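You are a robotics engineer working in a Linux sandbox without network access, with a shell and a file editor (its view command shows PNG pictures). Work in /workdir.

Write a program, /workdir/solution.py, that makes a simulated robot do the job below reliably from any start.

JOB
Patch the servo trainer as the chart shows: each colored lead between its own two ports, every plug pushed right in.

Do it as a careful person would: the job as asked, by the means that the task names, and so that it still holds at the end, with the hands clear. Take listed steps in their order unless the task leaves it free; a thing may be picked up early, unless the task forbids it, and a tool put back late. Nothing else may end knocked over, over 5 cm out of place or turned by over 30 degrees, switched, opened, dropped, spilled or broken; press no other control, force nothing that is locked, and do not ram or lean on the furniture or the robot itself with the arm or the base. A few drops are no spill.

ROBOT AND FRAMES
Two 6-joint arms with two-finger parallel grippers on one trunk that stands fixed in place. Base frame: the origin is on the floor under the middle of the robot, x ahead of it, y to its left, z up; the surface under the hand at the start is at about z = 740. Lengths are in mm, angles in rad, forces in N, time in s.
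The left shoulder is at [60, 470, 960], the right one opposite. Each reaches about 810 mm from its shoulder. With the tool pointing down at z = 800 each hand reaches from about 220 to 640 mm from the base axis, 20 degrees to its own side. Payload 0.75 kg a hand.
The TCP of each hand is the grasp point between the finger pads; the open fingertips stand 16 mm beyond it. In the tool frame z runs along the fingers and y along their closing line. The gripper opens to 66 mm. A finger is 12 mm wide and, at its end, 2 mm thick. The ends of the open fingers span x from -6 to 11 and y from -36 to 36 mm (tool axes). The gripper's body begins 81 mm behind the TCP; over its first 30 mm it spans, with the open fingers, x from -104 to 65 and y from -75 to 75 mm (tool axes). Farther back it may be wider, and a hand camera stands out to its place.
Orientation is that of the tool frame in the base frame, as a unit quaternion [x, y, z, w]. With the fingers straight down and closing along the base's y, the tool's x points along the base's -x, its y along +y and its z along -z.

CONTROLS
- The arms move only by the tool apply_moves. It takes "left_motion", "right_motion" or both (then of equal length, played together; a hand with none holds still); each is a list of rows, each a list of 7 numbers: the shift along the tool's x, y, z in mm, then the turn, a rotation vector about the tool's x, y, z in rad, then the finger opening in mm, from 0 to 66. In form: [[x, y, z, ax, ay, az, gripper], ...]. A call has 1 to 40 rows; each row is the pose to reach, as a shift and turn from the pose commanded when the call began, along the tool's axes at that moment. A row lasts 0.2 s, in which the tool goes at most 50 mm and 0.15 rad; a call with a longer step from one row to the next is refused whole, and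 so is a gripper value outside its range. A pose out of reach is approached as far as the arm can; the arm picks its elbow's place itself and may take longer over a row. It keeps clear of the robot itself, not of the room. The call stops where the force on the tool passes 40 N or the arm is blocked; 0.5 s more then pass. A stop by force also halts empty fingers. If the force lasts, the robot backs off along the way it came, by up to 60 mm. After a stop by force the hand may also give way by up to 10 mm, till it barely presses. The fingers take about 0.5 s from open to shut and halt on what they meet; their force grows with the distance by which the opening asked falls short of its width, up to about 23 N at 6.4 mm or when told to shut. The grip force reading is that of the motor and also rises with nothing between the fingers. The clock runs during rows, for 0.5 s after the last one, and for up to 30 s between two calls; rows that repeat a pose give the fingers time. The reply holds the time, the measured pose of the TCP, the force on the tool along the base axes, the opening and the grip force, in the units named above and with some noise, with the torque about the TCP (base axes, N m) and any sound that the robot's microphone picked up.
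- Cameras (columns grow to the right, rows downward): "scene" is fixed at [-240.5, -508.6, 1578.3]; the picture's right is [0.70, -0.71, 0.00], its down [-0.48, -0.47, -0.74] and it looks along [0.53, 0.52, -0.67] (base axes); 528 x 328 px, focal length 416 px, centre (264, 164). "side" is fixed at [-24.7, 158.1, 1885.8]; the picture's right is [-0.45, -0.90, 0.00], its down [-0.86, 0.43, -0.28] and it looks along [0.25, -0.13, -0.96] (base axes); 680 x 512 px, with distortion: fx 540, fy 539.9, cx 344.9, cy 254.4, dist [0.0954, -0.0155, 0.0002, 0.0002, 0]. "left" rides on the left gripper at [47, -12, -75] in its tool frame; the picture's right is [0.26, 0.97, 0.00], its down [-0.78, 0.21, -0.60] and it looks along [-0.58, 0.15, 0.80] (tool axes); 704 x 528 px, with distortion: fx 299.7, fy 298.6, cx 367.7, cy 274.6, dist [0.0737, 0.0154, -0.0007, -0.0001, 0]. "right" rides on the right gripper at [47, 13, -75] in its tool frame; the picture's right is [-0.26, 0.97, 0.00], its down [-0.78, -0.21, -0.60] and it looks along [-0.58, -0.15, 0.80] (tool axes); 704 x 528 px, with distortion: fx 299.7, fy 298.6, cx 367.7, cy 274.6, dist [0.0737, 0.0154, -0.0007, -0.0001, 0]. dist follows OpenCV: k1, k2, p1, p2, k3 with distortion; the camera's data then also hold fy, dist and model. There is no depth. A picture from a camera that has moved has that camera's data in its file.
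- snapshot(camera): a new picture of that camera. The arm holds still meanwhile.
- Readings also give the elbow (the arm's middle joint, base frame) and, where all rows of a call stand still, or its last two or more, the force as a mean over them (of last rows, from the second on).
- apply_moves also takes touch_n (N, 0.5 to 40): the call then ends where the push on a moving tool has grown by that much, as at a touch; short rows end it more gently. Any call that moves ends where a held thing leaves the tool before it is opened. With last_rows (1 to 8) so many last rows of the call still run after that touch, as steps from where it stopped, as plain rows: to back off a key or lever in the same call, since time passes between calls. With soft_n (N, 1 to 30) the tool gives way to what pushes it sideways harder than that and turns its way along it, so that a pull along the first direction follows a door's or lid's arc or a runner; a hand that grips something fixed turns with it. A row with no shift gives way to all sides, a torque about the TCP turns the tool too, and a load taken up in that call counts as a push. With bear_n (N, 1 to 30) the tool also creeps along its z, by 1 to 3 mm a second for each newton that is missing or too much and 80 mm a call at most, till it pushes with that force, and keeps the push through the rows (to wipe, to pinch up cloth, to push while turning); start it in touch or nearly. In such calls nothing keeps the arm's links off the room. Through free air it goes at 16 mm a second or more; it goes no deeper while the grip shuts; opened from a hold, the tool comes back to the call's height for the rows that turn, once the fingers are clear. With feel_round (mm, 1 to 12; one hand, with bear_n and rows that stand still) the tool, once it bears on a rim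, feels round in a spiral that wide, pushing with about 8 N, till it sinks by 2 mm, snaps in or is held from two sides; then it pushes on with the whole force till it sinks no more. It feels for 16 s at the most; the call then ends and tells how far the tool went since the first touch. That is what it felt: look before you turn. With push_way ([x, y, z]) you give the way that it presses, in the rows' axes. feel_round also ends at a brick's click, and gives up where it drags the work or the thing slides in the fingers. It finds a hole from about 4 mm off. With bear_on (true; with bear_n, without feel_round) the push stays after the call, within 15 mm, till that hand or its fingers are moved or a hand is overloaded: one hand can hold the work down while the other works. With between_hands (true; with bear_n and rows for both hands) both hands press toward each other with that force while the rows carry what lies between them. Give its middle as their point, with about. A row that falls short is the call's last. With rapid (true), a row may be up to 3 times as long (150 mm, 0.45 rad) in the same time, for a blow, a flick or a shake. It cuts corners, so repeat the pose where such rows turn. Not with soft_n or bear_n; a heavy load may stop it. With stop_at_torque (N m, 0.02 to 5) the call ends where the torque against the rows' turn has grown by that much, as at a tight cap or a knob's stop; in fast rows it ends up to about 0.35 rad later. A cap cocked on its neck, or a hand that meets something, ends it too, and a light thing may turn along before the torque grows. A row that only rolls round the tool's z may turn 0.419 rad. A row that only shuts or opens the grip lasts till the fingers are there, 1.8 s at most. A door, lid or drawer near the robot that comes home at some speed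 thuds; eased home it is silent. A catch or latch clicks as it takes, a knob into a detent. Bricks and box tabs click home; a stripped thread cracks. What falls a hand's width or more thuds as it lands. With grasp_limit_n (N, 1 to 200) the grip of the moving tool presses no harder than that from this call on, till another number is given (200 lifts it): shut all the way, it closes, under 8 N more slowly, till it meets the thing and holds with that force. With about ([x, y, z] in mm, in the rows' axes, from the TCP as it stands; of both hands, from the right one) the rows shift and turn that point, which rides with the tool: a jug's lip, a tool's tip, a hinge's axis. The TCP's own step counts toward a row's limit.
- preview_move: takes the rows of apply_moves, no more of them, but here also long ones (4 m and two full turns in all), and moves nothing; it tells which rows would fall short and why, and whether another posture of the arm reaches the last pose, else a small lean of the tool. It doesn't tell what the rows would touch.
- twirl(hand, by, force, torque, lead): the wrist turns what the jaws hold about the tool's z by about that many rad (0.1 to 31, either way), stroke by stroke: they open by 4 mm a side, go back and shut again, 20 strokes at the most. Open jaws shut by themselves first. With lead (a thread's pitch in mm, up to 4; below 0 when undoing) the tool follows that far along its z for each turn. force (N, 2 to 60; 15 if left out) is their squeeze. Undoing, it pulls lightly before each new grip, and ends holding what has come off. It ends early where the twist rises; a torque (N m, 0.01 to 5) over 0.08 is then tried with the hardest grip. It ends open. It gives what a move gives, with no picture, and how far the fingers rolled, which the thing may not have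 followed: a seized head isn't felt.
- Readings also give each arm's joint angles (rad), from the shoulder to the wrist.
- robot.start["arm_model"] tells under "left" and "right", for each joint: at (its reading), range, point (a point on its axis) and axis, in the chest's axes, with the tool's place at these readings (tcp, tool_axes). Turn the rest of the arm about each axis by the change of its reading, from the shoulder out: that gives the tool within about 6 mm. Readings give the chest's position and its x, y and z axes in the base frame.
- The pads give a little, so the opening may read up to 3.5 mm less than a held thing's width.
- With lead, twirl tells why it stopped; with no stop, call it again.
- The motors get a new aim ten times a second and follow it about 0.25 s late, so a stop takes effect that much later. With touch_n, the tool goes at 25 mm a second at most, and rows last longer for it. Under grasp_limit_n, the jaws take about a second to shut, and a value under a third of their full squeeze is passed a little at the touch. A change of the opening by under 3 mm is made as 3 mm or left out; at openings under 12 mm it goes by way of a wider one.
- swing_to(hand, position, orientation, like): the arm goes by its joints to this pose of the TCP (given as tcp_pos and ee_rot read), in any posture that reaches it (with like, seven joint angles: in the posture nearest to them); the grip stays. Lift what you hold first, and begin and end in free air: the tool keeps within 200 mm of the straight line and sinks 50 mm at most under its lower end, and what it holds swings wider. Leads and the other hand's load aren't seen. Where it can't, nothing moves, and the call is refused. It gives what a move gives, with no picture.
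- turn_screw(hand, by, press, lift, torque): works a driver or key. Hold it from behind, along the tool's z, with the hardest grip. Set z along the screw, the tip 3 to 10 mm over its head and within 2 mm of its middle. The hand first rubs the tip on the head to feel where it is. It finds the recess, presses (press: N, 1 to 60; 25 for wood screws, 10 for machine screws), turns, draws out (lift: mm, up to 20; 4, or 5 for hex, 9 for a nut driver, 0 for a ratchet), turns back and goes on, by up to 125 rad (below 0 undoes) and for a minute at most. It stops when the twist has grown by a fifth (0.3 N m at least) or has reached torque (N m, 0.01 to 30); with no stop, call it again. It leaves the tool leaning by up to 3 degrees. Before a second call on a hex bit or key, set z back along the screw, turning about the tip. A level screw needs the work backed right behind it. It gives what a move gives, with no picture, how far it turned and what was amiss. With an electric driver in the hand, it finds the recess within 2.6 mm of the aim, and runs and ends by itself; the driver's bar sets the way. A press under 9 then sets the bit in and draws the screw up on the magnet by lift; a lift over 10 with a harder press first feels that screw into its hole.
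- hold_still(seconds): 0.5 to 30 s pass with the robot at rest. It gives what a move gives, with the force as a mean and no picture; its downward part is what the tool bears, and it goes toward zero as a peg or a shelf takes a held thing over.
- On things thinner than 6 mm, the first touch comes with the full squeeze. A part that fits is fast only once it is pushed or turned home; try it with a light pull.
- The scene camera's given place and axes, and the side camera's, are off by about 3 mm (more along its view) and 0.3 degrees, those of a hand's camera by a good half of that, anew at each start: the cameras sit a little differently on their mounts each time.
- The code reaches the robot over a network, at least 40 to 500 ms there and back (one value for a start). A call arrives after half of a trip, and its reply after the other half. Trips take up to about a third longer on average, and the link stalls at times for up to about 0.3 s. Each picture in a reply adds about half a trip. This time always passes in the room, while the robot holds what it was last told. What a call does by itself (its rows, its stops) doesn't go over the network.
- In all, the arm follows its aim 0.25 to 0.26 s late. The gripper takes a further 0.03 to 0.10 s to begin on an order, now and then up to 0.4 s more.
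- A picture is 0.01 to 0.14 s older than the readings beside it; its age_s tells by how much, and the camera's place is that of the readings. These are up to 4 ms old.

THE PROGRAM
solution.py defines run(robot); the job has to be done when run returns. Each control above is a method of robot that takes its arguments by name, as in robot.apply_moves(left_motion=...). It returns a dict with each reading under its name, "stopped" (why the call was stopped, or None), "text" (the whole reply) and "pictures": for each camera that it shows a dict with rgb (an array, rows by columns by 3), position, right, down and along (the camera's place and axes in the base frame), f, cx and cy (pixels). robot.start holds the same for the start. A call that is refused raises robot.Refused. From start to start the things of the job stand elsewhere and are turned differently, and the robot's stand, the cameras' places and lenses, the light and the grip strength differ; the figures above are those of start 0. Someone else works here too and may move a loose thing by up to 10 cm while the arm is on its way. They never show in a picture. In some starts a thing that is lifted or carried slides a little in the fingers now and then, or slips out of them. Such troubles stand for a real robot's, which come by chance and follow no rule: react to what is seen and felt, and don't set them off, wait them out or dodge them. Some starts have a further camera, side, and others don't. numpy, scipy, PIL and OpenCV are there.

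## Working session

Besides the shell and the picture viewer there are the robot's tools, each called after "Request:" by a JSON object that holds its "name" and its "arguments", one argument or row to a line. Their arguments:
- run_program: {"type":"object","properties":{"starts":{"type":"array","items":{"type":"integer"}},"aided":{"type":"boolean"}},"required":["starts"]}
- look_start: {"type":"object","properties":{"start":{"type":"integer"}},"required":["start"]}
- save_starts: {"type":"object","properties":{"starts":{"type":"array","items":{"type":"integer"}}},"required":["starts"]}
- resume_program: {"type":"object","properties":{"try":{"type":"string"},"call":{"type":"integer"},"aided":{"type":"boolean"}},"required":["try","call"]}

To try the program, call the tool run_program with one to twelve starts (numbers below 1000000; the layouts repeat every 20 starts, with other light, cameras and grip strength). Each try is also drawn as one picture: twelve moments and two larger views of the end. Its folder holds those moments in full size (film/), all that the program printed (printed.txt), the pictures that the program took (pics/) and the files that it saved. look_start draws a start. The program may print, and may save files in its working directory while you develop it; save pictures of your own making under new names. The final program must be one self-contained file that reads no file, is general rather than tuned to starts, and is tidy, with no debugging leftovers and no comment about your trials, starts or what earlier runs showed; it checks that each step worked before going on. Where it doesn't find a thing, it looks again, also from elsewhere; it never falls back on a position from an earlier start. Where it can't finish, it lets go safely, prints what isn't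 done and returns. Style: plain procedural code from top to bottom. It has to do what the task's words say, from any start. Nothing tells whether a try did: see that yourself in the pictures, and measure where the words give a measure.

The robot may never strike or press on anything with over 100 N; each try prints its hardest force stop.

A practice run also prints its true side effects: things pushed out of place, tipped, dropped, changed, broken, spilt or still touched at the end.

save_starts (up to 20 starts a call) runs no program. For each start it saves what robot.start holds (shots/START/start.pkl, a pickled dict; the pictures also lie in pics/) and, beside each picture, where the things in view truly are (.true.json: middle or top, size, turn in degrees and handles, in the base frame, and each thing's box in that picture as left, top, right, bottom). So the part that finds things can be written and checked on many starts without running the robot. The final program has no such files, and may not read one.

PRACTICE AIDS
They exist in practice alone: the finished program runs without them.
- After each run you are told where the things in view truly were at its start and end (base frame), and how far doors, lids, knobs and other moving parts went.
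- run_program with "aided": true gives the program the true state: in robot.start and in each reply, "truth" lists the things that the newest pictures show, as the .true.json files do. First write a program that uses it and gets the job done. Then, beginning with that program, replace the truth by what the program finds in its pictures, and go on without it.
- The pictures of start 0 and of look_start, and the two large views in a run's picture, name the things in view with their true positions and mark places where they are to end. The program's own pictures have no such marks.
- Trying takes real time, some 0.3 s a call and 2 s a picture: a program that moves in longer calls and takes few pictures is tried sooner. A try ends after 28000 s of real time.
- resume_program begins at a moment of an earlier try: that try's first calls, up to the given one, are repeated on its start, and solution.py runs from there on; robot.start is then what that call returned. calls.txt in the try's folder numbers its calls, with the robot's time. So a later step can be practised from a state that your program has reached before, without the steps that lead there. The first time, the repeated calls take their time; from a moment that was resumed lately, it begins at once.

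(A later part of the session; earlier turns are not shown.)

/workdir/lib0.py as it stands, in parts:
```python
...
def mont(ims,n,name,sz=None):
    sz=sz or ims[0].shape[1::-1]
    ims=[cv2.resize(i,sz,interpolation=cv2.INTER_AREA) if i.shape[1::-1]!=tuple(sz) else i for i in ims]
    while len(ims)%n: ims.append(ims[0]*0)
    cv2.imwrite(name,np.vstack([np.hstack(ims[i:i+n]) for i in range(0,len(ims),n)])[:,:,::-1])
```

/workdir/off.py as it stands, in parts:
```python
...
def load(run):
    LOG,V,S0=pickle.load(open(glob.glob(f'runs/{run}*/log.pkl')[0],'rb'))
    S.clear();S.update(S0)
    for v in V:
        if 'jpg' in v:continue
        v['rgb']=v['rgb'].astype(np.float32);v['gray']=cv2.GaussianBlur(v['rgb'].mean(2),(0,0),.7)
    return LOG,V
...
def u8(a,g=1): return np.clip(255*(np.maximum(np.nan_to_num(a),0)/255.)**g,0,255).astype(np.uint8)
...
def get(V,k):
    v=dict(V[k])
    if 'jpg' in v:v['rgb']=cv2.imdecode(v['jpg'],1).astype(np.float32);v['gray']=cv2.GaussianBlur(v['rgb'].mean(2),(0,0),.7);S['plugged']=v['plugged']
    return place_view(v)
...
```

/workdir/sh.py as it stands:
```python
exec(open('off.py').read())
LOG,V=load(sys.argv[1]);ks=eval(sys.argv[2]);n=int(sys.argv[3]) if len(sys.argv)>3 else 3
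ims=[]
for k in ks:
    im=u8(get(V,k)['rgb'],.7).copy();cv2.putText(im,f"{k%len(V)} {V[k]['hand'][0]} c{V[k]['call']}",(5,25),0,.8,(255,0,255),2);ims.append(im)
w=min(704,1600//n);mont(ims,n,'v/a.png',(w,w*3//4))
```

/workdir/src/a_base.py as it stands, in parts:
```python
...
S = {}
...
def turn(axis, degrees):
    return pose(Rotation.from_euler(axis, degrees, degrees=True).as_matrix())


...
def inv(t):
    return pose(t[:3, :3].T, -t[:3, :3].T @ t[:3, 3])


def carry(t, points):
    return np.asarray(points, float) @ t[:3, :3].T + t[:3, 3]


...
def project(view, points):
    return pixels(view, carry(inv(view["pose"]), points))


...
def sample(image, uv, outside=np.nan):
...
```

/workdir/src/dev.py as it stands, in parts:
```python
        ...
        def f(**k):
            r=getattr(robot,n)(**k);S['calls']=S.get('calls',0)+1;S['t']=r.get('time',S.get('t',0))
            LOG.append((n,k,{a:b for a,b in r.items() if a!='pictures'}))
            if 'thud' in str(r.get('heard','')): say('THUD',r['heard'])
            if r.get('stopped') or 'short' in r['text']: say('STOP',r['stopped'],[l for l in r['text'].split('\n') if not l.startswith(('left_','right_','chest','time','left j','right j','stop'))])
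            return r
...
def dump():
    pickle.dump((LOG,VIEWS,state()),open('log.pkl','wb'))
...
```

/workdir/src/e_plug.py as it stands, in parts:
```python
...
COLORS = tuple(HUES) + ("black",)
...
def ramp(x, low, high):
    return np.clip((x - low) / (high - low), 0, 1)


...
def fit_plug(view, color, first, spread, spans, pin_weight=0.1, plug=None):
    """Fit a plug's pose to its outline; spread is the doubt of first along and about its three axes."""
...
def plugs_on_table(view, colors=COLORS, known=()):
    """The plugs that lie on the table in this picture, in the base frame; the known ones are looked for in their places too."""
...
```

View /workdir/v/a.png

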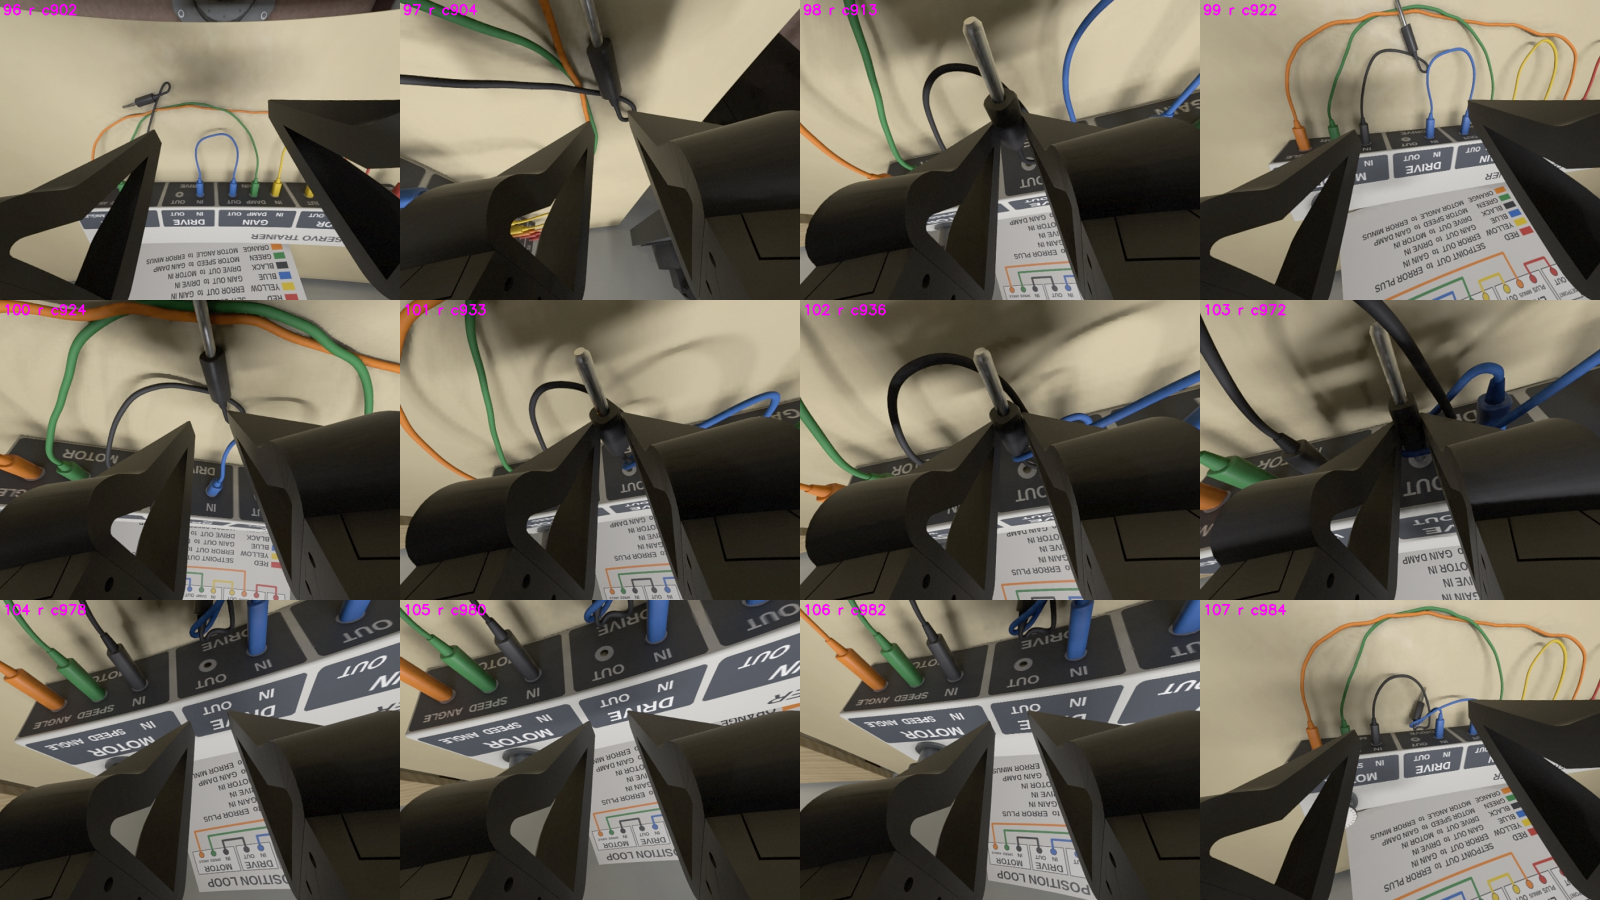

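```bash
cd /workdir; for d in runs/01[3-9]*; do echo $d $(stat -c '%y' $d/log.txt | cut -c12-19) first $(ls -tr $d/pics 2>/dev/null | head -1 | xargs -I{} stat -c '%y' $d/pics/{} | cut -c12-19) last $(ls -t $d/pics 2>/dev/null| head -1 | xargs -I{} stat -c '%y' $d/pics/{} | cut -c12-19) calls $(wc -l < $d/calls.txt) $(tail -1 $d/log.txt | cut -c1-60); done; cat off.py; nproc; free -m; du -sh runs; df -h /workdir | tail -1
```

```text
runs/013_start23 10:53:47 first 00:00:00 last 00:00:00 calls 2772 [2772 v809] END 4642.6 [2, 3, 4, 6, 7, 10, 11]
runs/014_start21 11:44:12 first 00:00:00 last 00:00:00 calls 969 [969 v201] END 1403.4 []
runs/014_start23 11:57:41 first 00:00:00 last 00:00:00 calls 1306 [1306 v187] END 1944.3 [0, 1, 2, 3, 4, 5, 6, 7, 8, 9, 10, 11
runs/014_start24 12:00:02 first 00:00:00 last 00:00:00 calls 1373 [1373 v340] END 1929.8 []
runs/014_start32 12:04:12 first 00:00:00 last 00:00:00 calls 1444 [1444 v220] END 2089.3 [0, 1, 2, 3, 4, 5, 6, 7, 8, 9, 10, 11
runs/015_start23 12:17:40 first 00:00:00 last 00:00:00 calls 158 [155 v4] push True 0:12.6/3/0 0:13.8/5/2 0:14.2/8/1 5:16.0/1
runs/016_start23 12:42:19 first 00:00:00 last 00:00:00 calls 489 [482 v34] lay down at (-135,160,9.8,0)
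runs/017_start41 13:28:29 first 00:00:00 last 00:00:00 calls 1208 [1208 v255] END 1765.1 [0, 1, 2, 3, 4, 5, 6, 7, 8, 10, 11]
runs/017_start44 13:23:37 first 00:00:00 last 00:00:00 calls 1031 [1031 v122] END 1460.4 [0, 1, 2, 3, 4, 5, 6, 7, 8, 9, 10, 11
runs/017_start46 13:24:38 first 00:00:00 last 00:00:00 calls 1136 [1136 v231] END 1579.6 [1, 2, 4, 5, 6, 7, 8, 9, 10]
runs/017_start47 13:25:11 first 00:00:00 last 00:00:00 calls 1081 [1081 v206] END 1603.8 [1, 2, 3, 4, 5, 6, 7, 8, 9, 10, 11]
runs/018_start41 14:12:41 first 00:00:00 last 00:00:00 calls 1213 [1206 v28] lay down at (-135,80,8.5,-0)
runs/019_start46 16:15:03 first 00:00:00 last 00:00:00 calls 3230 [3230 v314] END 4110.6 [0, 1, 2, 3, 4, 5, 6, 7, 9, 10, 11]
import pickle,time,glob,json,sys
exec(''.join(open(f).read() for f in sorted(glob.glob('src/[a-k]_*.py'))))
from lib0 import mont
np.set_printoptions(suppress=True,linewidth=200,precision=1)
def say(*a):print(*a)
def load(run):
    LOG,V,S0=pickle.load(open(glob.glob(f'runs/{run}*/log.pkl')[0],'rb'))
    S.clear();S.update(S0)
    for v in V:
        if 'jpg' in v:continue
        v['rgb']=v['rgb'].astype(np.float32);v['gray']=cv2.GaussianBlur(v['rgb'].mean(2),(0,0),.7)
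    return LOG,V
def repose(v):
    v['pose']=true_pose(v['hand'],v['q'])@S[v['hand']]['mount'];return v
def u8(a,g=1): return np.clip(255*(np.maximum(np.nan_to_num(a),0)/255.)**g,0,255).astype(np.uint8)
def save(name,im): cv2.imwrite('v/'+name+'.png',np.ascontiguousarray(im[:,:,::-1]))
def plane(v,T,xr,yr,s,g=1,grid=10):
    X,Y=np.meshgrid(np.arange(*xr,s),np.arange(*yr,s));im=u8(sample(v['rgb'],project(v,carry(T,np.stack([X,Y,X*0],-1))),0.),g).copy()
    if grid:
        for x in range(int(np.ceil(xr[0]/grid))*grid,int(xr[1]),grid):
            c=int(round((x-xr[0])/s));im[::4,c]=(255,0,255) if x else (255,0,0);cv2.putText(im,str(x),(c+1,9),0,.33,(0,0,255),1)
        for y in range(int(np.ceil(yr[0]/grid))*grid,int(yr[1]),grid):
            c=int(round((y-yr[0])/s));im[c,::4]=(255,0,255) if y else (255,0,0);cv2.putText(im,str(y),(0,c-1),0,.33,(0,0,255),1)
    return im

def get(V,k):
    v=dict(V[k])
    if 'jpg' in v:v['rgb']=cv2.imdecode(v['jpg'],1).astype(np.float32);v['gray']=cv2.GaussianBlur(v['rgb'].mean(2),(0,0),.7);S['plugged']=v['plugged']
    return place_view(v)
def where(p):T=local(p);return f"({T[0,3]:.0f},{T[1,3]:.0f},{T[2,3]:.1f},{heading(T):.0f})"
def brief(f): return f"h{f['hits']} s{f['share']:.2f} e{f['ends']} r{f['rear']} p{f['pin']} t{f['tip']}"
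2
               total        used        free      shared  buff/cache   available
Mem:            3984         355        3373          13         488        3628
Swap:              0           0           0
3.4G	runs
/dev/vda        252G  5.4G   76G   7% /
```

```bash
cd /workdir; cat > t47.py <<'EOF'
exec(open('off.py').read())
# collect plug detections with strips
out=[]
for run in sys.argv[2].split(','):
    LOG,V=load(run);t=time.time()
    for k in range(len(V)):
        if V[k].get('opening',66)<20: continue
        v=get(V,k)
        if v['pose'][2,2]>-0.45: continue
        cols=[c for c in COLORS if any(p not in v['plugged'] for p in S['wiring'][c])]
        if not cols: continue
        for p in plugs_on_table(v,cols):
            X,Y=np.meshgrid(np.arange(-80,80.1,.5),np.arange(-20,20.1,.5))
            uv=project(v,carry(p['pose'],np.stack([X,Y,0*X],-1)))
            fl=fit_plug(v,p['color'],p['pose']@turn('z',180),(5, 5, 1.0, 0.06, 0.03, 0.2), (4, 3, 2, 2))
            out.append(dict(run=run,k=k,fit={a:b for a,b in p.items()},flip=fl,rel=sample(v['relative'],uv,0.).astype(np.float16),mask=sample(v['masks'][p['color']],uv,0.).astype(np.float16),clear=sample(v['clear'],uv,0.)>.5,eye=(inv(p['pose'])@v['pose'])[:3,3]))
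    print(run,len(V),len(out),time.time()-t,flush=True)
pickle.dump(out,open(sys.argv[1],'wb'))
EOF
(python3 t47.py pol1.pkl 019_start46,017_start41,017_start44 &  python3 t47.py pol2.pkl 017_start47,014_start23,014_start32; wait)
```

```text
017_start47 207 125 74.3339455127716
019_start46 315 135 88.16705846786499
014_start23 188 259 45.8399920463562
014_start32 221 479 72.50616407394409
017_start41 256 249 107.30074048042297
017_start44 123 352 29.197985410690308
```

```bash
cd /workdir; cat > t48.py <<'EOF'
exec(open('off.py').read())
D=pickle.load(open('pol1.pkl','rb'))+pickle.load(open('pol2.pkl','rb'))
idx=[i for i,d in enumerate(D) if (d['fit']['color']=='black')==(sys.argv[1]=='b')]
idx=[i for i in idx if eval(sys.argv[2],{'f':D[i]['fit'],'i':i,'d':D[i]})]
print(len(idx));ims=[]
for i in idx[:140]:
    d=D[i];f=d['fit'];im=u8(d['rel'].astype(np.float32)*200,.6).copy();im[~d['clear']]//=2;im=np.ascontiguousarray(im[8:-8,40:-40])
    cv2.putText(im,f"{i} s{f['size']:.1f} c{f['sure']:.2f} p{f['pin']}/{d['flip']['pin']}",(2,10),0,.38,(255,0,0),1);ims.append(im)
mont(ims,7,'v/a.png',(241,65))
EOF
python3 t48.py b True
```

```text
226
```

View /workdir/v/a.png

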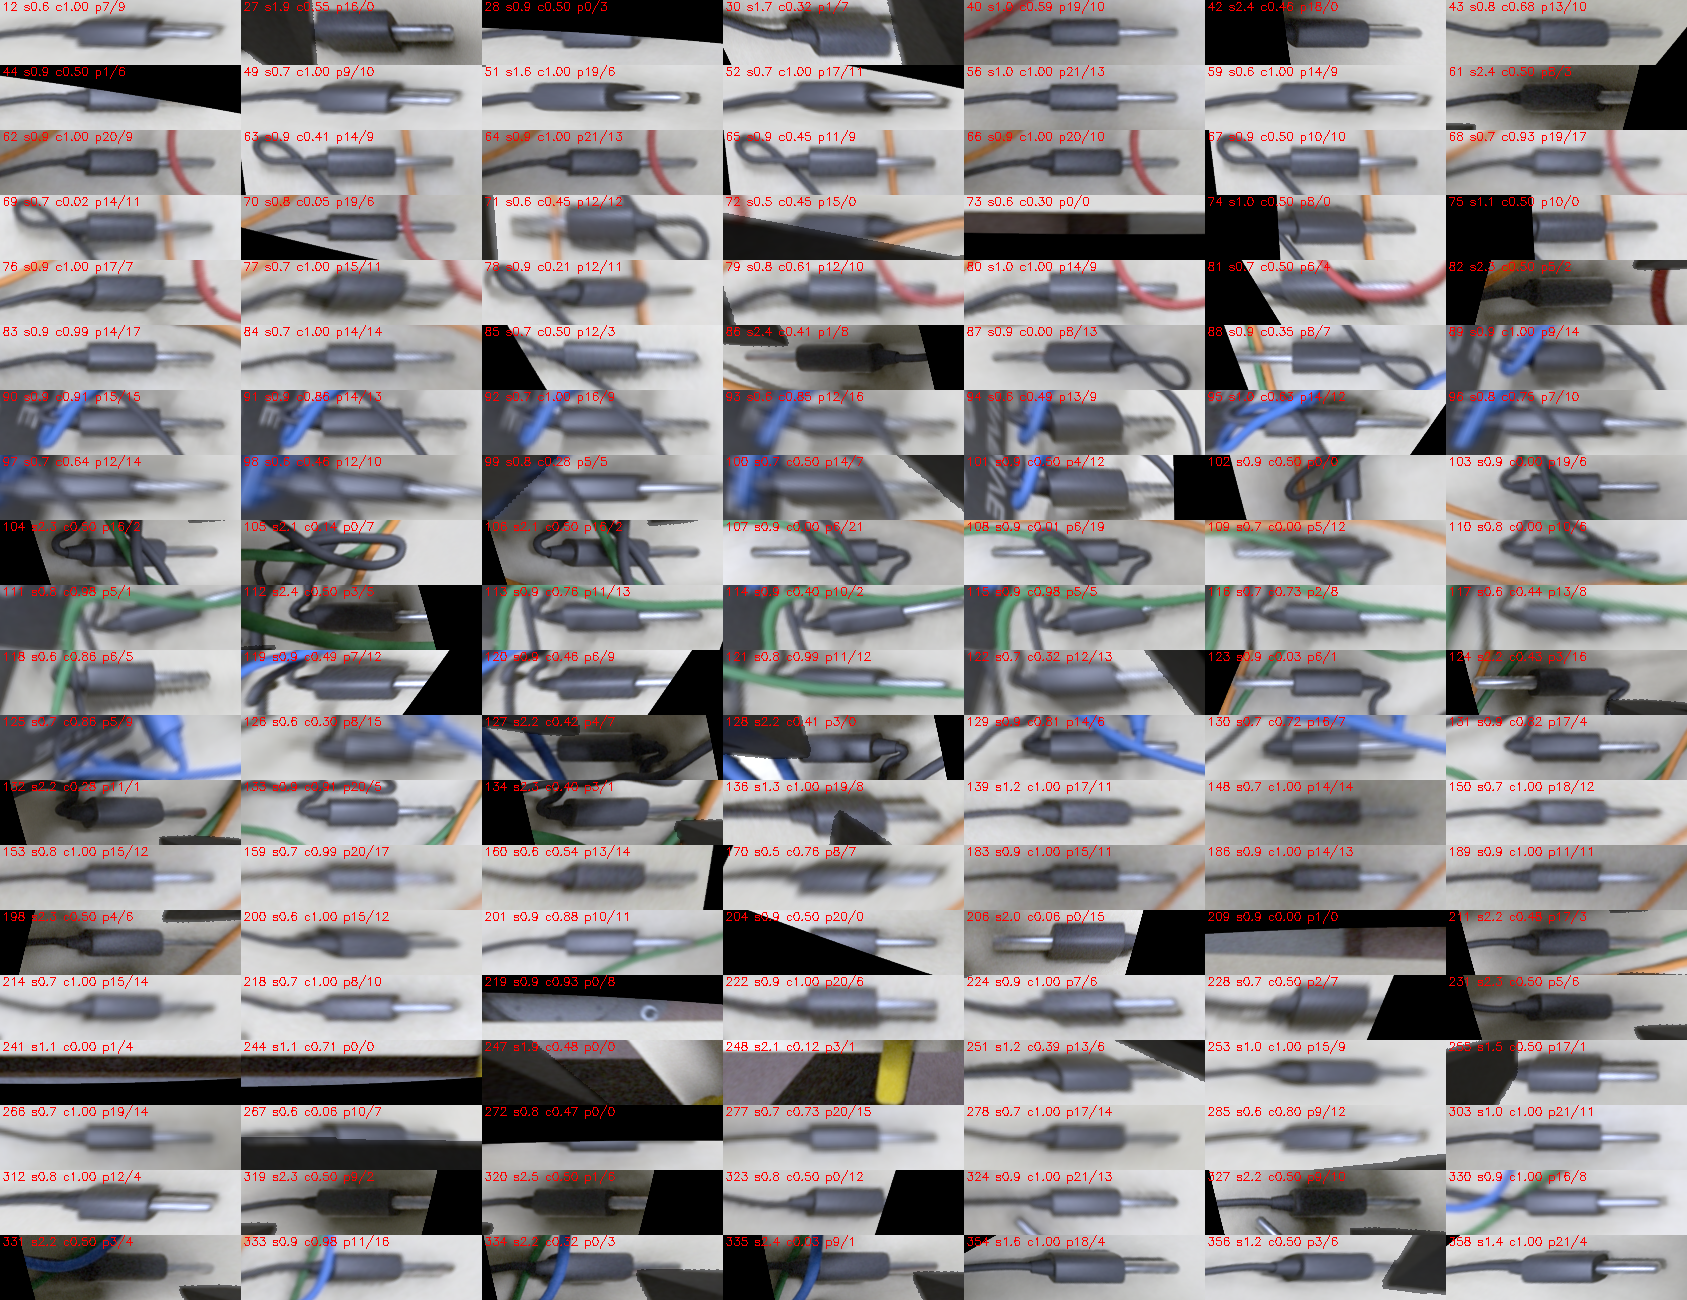

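```bash
cd /workdir; cat > t49.py <<'EOF'
exec(open('off.py').read())
D=pickle.load(open('pol1.pkl','rb'))+pickle.load(open('pol2.pkl','rb'))
def at(a,xs,ys): return a[np.ix_(np.round((np.array(ys)+20)*2).astype(int),np.round((np.array(xs)+80)*2).astype(int))].astype(np.float32)
def score(d):
    ys=np.linspace(-1.5,1.5,5);black=d['fit']['color']=='black'
    lum=np.log(d['rel'].astype(np.float32).mean(2)+.05)
    body=np.median(at(lum,np.arange(-14,15,2),np.linspace(-4,4,5)))
    out=[]
    for sg in(-1,1):
        xs=sg*np.arange(20,30,1.)
        sh=at(d['clear'],xs,ys).min(0)>.5
        if black: like=1-ramp(at(lum,xs,ys).mean(0)-body,.15,.55)
        else: like=at(d['mask'],xs,np.linspace(-3,3,7)).max(0)
        out.append((like-.5)@sh/len(xs))
    return out[0]-out[1],out
for d in D: d['new'],d['sides']=score(d)
idx=[i for i,d in enumerate(D) if eval(sys.argv[1],{'f':d['fit'],'i':i,'d':d})]
for b in(0,1):print(np.histogram([d['new'] for d in D if (d['fit']['color']=='black')==b],np.arange(-1,1.11,.1))[0])
print(len(idx));ims=[]
for i in sorted(idx,key=lambda i:D[i]['new'])[:112]:
    d=D[i];f=d['fit'];im=u8(d['rel'].astype(np.float32)*200,.6).copy();im[~d['clear']]//=2;im=np.ascontiguousarray(im[8:-8,40:-40])
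    cv2.putText(im,f"{i} s{f['size']:.1f} c{f['sure']:.2f} n{d['new']:.2f}",(2,10),0,.38,(255,0,0),1);ims.append(im)
mont(ims,7,'v/a.png',(241,65))
EOF
python3 t49.py "d['new']<0.5"
```

```text
[  0   0   0   0   0   0   1   0   0   2   9   5  11  12  35  72  55  67  43 117 176]
[ 6  0  5  3  0  5  1  1  1  6 18  8 12 13  9 20 25 15 17 32 29]
163
```

View /workdir/v/a.png

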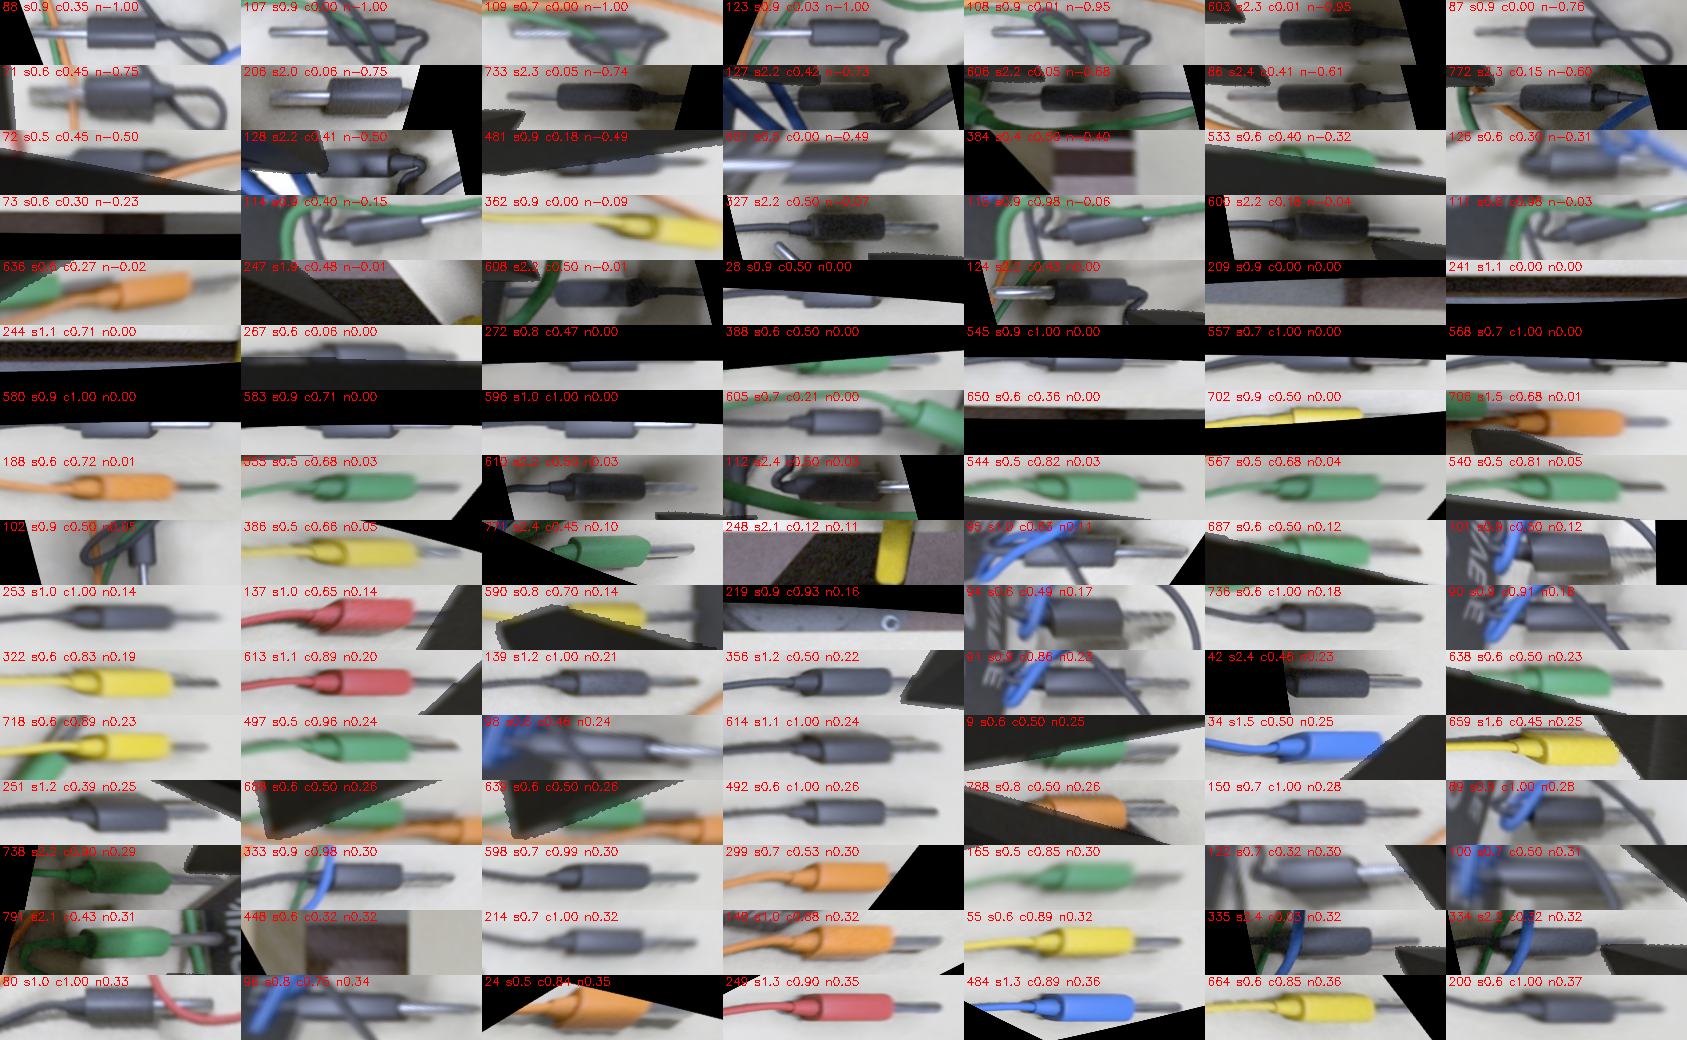

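```bash
cd /workdir; cat runs/017*/log.txt runs/019*/log.txt | grep "grip check" | awk '{print $11}' | sort -n | uniq -c | awk '{printf "%s:%s ",$2,$1}'; echo; grep -H "grip check" runs/017*/log.txt runs/019*/log.txt | awk '$11<40' | cut -c1-160
```

```text
0:1 3:1 4:1 17:1 20:1 21:1 27:3 30:2 31:1 32:2 34:2 35:1 36:1 37:5 38:1 39:1 40:1 41:3 42:1 44:3 45:4 46:2 47:3 48:9 49:5 50:5 51:6 52:5 53:5 54:5 55:9 56:5 57:8 58:10 59:5 60:8 61:2 62:2 63:1 64:2 65:3 66:1 70:2 73:1 74:1 
runs/017_start41/log.txt:[566 v76] grip check h17 s0.65 e12 r8 p7 t1 37 [ 0.1  0.  -0.1] [-1.5 -0.1  0.1] tip [ 0.1  0.1 -0.1]
runs/017_start41/log.txt:[595 v78] grip check h2 s0.17 e2 r2 p0 t0 4 [-0.5  0.1 -0.1] [ 0.4 -0.1 -0.1] tip [-0.5  0.  -0. ]
runs/017_start41/log.txt:[667 v105] grip check h9 s0.39 e7 r7 p10 t5 31 [ 0.2 -0.  -0. ] [-0.3  0.2  0.2] tip [ 0.2  0.1 -0.2]
runs/017_start41/log.txt:[982 v173] grip check h15 s0.75 e11 r2 p5 t4 35 [-0.1 -0.   0.1] [ 0.7  9.  -0.1] tip [-0.7 -0.1 -7.3]
runs/017_start41/log.txt:[985 v174] grip check h15 s0.75 e9 r1 p3 t3 30 [-0.4 -0.1 -0. ] [ 0.3 -0.7  0.1] tip [-0.4 -0.   0.6]
runs/017_start44/log.txt:[597 v79] grip check h13 s0.52 e8 r7 p11 t5 37 [-0.2  0.  -0. ] [0.9 0.2 0. ] tip [-0.2  0.  -0.2]
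runs/017_start46/log.txt:[186 v36] grip check h0 s0.00 e0 r0 p0 t0 0 [ 0. -0.  0.] [0. 0. 0.] tip [-0. -0. -0.]
runs/017_start46/log.txt:[608 v95] grip check h10 s0.42 e9 r5 p14 t4 37 [ 2.4 -0.2  1.2] [-1.  -2.1  0.5] tip [2.3 0.2 2.9]
runs/017_start46/log.txt:[611 v96] grip check h10 s0.43 e9 r7 p14 t4 37 [-0.2 -0.   0.2] [-0.  -0.5  0.4] tip [-0.2  0.3  0.7]
runs/017_start46/log.txt:[734 v106] grip check h3 s0.25 e0 r0 p0 t0 3 [-0.   0.1  0. ] [ 0.2  0.  -0. ] tip [-0.  0.  0.]
runs/017_start47/log.txt:[487 v75] grip check h13 s0.52 e7 r7 p13 t5 38 [ 0.1 -0.1 -0. ] [ 1.9 -0.  -0.1] tip [ 0.1 -0.1 -0. ]
runs/017_start47/log.txt:[574 v84] grip check h9 s0.33 e9 r3 p9 t5 32 [ 2.7  0.  -0. ] [-0.3  8.6  0. ] tip [ 2.2  0.  -7. ]
runs/017_start47/log.txt:[578 v85] grip check h5 s0.23 e4 r3 p14 t4 27 [-0.6  0.3 -0.1] [ 0.4 -0.9  0. ] tip [-0.6  0.3  0.7]
runs/017_start47/log.txt:[602 v86] grip check h3 s0.14 e2 r2 p11 t1 17 [-0.4  0.3 -0.3] [0.3 0.3 0.3] tip [-0.4  0.6 -0.5]
runs/017_start47/log.txt:[605 v87] grip check h4 s0.18 e3 r2 p8 t5 20 [-0.4  0.3 -0.1] [ 0.3 -0.5  0.2] tip [-0.4  0.4  0.3]
runs/019_start46/log.txt:[866 v95] grip check h14 s0.52 e8 r8 p10 t4 36 [-0.1 -0.   0.1] [1.3 0.1 0.1] tip [-0.1  0.1  0.1]
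runs/019_start46/log.txt:[913 v98] grip check h8 s0.21 e6 r5 p8 t5 27 [1.4 0.1 0.6] [  1.1 -28.6   0.2] tip [-4.4  0.1 23.1]
runs/019_start46/log.txt:[933 v101] grip check h5 s0.16 e4 r1 p8 t4 21 [ 9.4  0.1 -0.1] [ 0.2 -8.8  0.2] tip [8.8 0.2 7.1]
runs/019_start46/log.txt:[936 v102] grip check h11 s0.34 e9 r1 p8 t4 32 [ 4.9  0.1 -0.4] [-0.8 -8.3  0.3] tip [4.5 0.4 6.4]
runs/019_start46/log.txt:[1124 v156] grip check h15 s0.52 e10 r2 p2 t0 27 [ 3.1 -0.4  1. ] [-1.9 -9.7  0. ] tip [ 2.4 -0.2  8.9]
runs/019_start46/log.txt:[1127 v157] grip check h11 s0.35 e8 r3 p6 t5 30 [ 5.6 -0.1 -0. ] [ -1.  -11.2   0.3] tip [4.7 0.3 9.1]
runs/019_start46/log.txt:[1323 v202] grip check h19 s0.73 e14 r8 p1 t0 34 [ 0.7 -0.2  0.9] [-1.9 -2.4  0.4] tip [0.7 0.2 2.8]
runs/019_start46/log.txt:[1326 v203] grip check h19 s0.68 e14 r2 p2 t2 37 [-0.5 -0.1 -0.4] [-0.7 -0.1  0. ] tip [-0.5 -0.1 -0.3]
runs/019_start46/log.txt:[1468 v225] grip check h14 s0.52 e11 r7 p10 t4 39 [-0.9 -0.3  0.1] [0.1 0.2 0.6] tip [-0.9  0.2 -0. ]
runs/019_start46/log.txt:[1471 v226] grip check h14 s0.50 e10 r8 p8 t2 34 [-0.   0.   0.2] [ 0.1 -0.3  0.4] tip [-0.   0.3  0.4]
```

```bash
cd /workdir; python3 sh.py 019_start46 '155,156,157,158,159,201,202,203,204,225,227,240' 4; cp v/a.png v/b.png; python3 sh.py 017_start47 '83,84,85,86,87,88' 3; grep -E "^\[(11[2-9][0-9]|12[01][0-9]|13[2-6][0-9]) " runs/019_start46/log.txt | cut -c1-260
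```

```text
[1120 v155] grip [1.8 3.6 1.6] 12.9 [ 5.  -1.1  6.4]
[1124 v156]    other h15 s0.52 e10 r2 p2 t0 27 8
[1124 v156] grip check h15 s0.52 e10 r2 p2 t0 27 [ 3.1 -0.4  1. ] [-1.9 -9.7  0. ] tip [ 2.4 -0.2  8.9]
[1127 v157]    other h11 s0.35 e8 r3 p6 t5 30 17
[1127 v157] grip check h11 s0.35 e8 r3 p6 t5 30 [ 5.6 -0.1 -0. ] [ -1.  -11.2   0.3] tip [4.7 0.3 9.1]
[1127 v157] ring 24 [0.  0.5 0.4] -0.0
[1137 v157] creep  0:-3.7,-0.7,0.9/12 3:0.3,-3.1,1.8/11 0:1.2,0.0,0.2/14 0:1.9,0.1,0.4/11 3:6.0,-0.7,2.7/14 0:6.6,0.5,-0.4/14 3:10.0,0.6,2.2/15
[1156 v157] creep  0:9.9,0.9,-0.1/15 3:12.9,-0.4,1.8/16 0:13.6,0.6,-1.6/15 3:16.0,-1.0,-1.7/5 3:19.2,-0.9,1.1/15 0:19.9,0.2,-0.9/14 3:23.1,-1.9,-0.1/14 0:24.0,-0.6,-2.8/17 0:24.4,-0.2,-3.1/15 3:26.5,0.1,-0.3/18 3:27.7,1.1,-0.3/20 3:27.9,1.2,-0.3/21 6:28.7,0.4,
[1158 v158] seated black 19.5 h8 s0.26 e6 r3 p2 t2
[1164 v159] socket 219 0.78 [-0.1 -0.1 -0.4]
[1164 v159] seated black 10.0 h8 s0.16 e8 r0 p3 t0
[1166 v160] socket 235 0.77 [-0.1  0.1 -0.5]
[1166 v160] seated black 22.2 h9 s0.18 e5 r4 p3 t1
[1168 v161] socket 246 0.82 [0.  0.1 0. ]
[1168 v161] seated black 19.9 h13 s0.27 e11 r5 p4 t0
[1183 v161] creep  0:-48.8,0.6,0.1/9 3:-43.6,-0.3,2.2/9 0:-42.3,1.2,-1.4/9 0:-41.0,0.9,-1.1/8 0:-40.2,1.4,-0.4/10 0:-40.0,1.5,-0.3/10 3:-34.4,0.7,1.2/1 0:-33.0,-0.1,-0.5/10 0:-32.1,0.2,-0.3/11 0:-30.6,-0.2,-0.9/10
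[1188 v162] socket 269 0.85 [ 0.2 -0.1 -0.2]
[1188 v162] seated black 11.6 h12 s0.26 e9 r0 p5 t3
[1211 v162] creep  0:-57.6,1.1,-0.6/9 0:-56.6,0.7,-0.2/9 0:-55.0,-0.1,-0.4/8 0:-53.6,-0.5,-0.9/8 0:-52.3,-0.7,-0.5/9 0:-50.8,-0.2,-1.1/8 0:-49.5,0.3,-0.5/8 0:-48.1,-0.6,0.0/8 0:-46.9,-0.0,0.1/9 0:-45.8,0.2,0.6/9 0:-44.8,0.9,0.1/9 0:-44.6,1.0,-0.2/8 3:-39.6,-1.
[1216 v163] socket 256 0.85 [0.2 0.2 0.1]
[1216 v163] seated black 18.8 h7 s0.20 e5 r0 p3 t1
[1218 v164] search done; missing set()
[1218 v164] JOB black (-48,-136,7.0,150) -> 8 right (-9, 25, 10, 180) 18.4 False False -107.0
[1323 v202]    other h19 s0.73 e14 r8 p1 t0 34 24
[1323 v202] grip check h19 s0.73 e14 r8 p1 t0 34 [ 0.7 -0.2  0.9] [-1.9 -2.4  0.4] tip [0.7 0.2 2.8]
[1326 v203]    other h19 s0.68 e14 r2 p4 t4 41 37
[1326 v203] grip check h19 s0.68 e14 r2 p2 t2 37 [-0.5 -0.1 -0.4] [-0.7 -0.1  0. ] tip [-0.5 -0.1 -0.3]
[1326 v203] ring 32 [0.  0.6 0.4] -0.0
[1334 v203] creep  0:-2.0,-0.1,0.0/10 0:-1.4,0.7,0.5/12 3:4.7,-0.3,3.0/3 0:5.1,1.2,-1.2/10 3:8.3,-1.6,1.9/-1
[1352 v203] creep  0:7.6,-1.9,-1.7/9 3:10.7,-2.5,0.7/8 0:10.6,-0.0,0.6/11 3:14.5,-3.3,1.5/10 0:15.0,-1.7,1.1/14 3:16.3,-0.6,1.5/17 3:17.4,-0.7,1.1/12 3:17.8,0.1,0.8/16 6:19.4,-0.0,2.3/18 6:19.7,0.5,1.6/18 9:20.9,-0.0,1.8/21 9:21.3,0.2,1.9/25 12:21.3,0.3,1.8/20
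[1354 v204] seated black 21.4 h12 s0.32 e9 r2 p2 t0
[1360 v205] socket 276 0.85 [-0.1 -0.  -0.1]
[1360 v205] seated black 20.9 h9 s0.19 e6 r0 p6 t3
[1362 v206] socket 277 0.87 [-0.  -0.1 -0. ]
[1362 v206] seated black 10.0 h9 s0.33 e7 r0 p2 t0
[1364 v207] socket 270 0.84 [ 0.1 -0.   0.2]
[1364 v207] seated black 20.5 h11 s0.24 e6 r0 p5 t1
[1368 v209] search done; missing set()
[1368 v209] TUG black [ -37.5 -167. ] [-140.9  -51.6] [-112.5 -183.6] right (0, 5, -10, 0) 12.2
[1368 v209] travel failed -4.427075287036317
```

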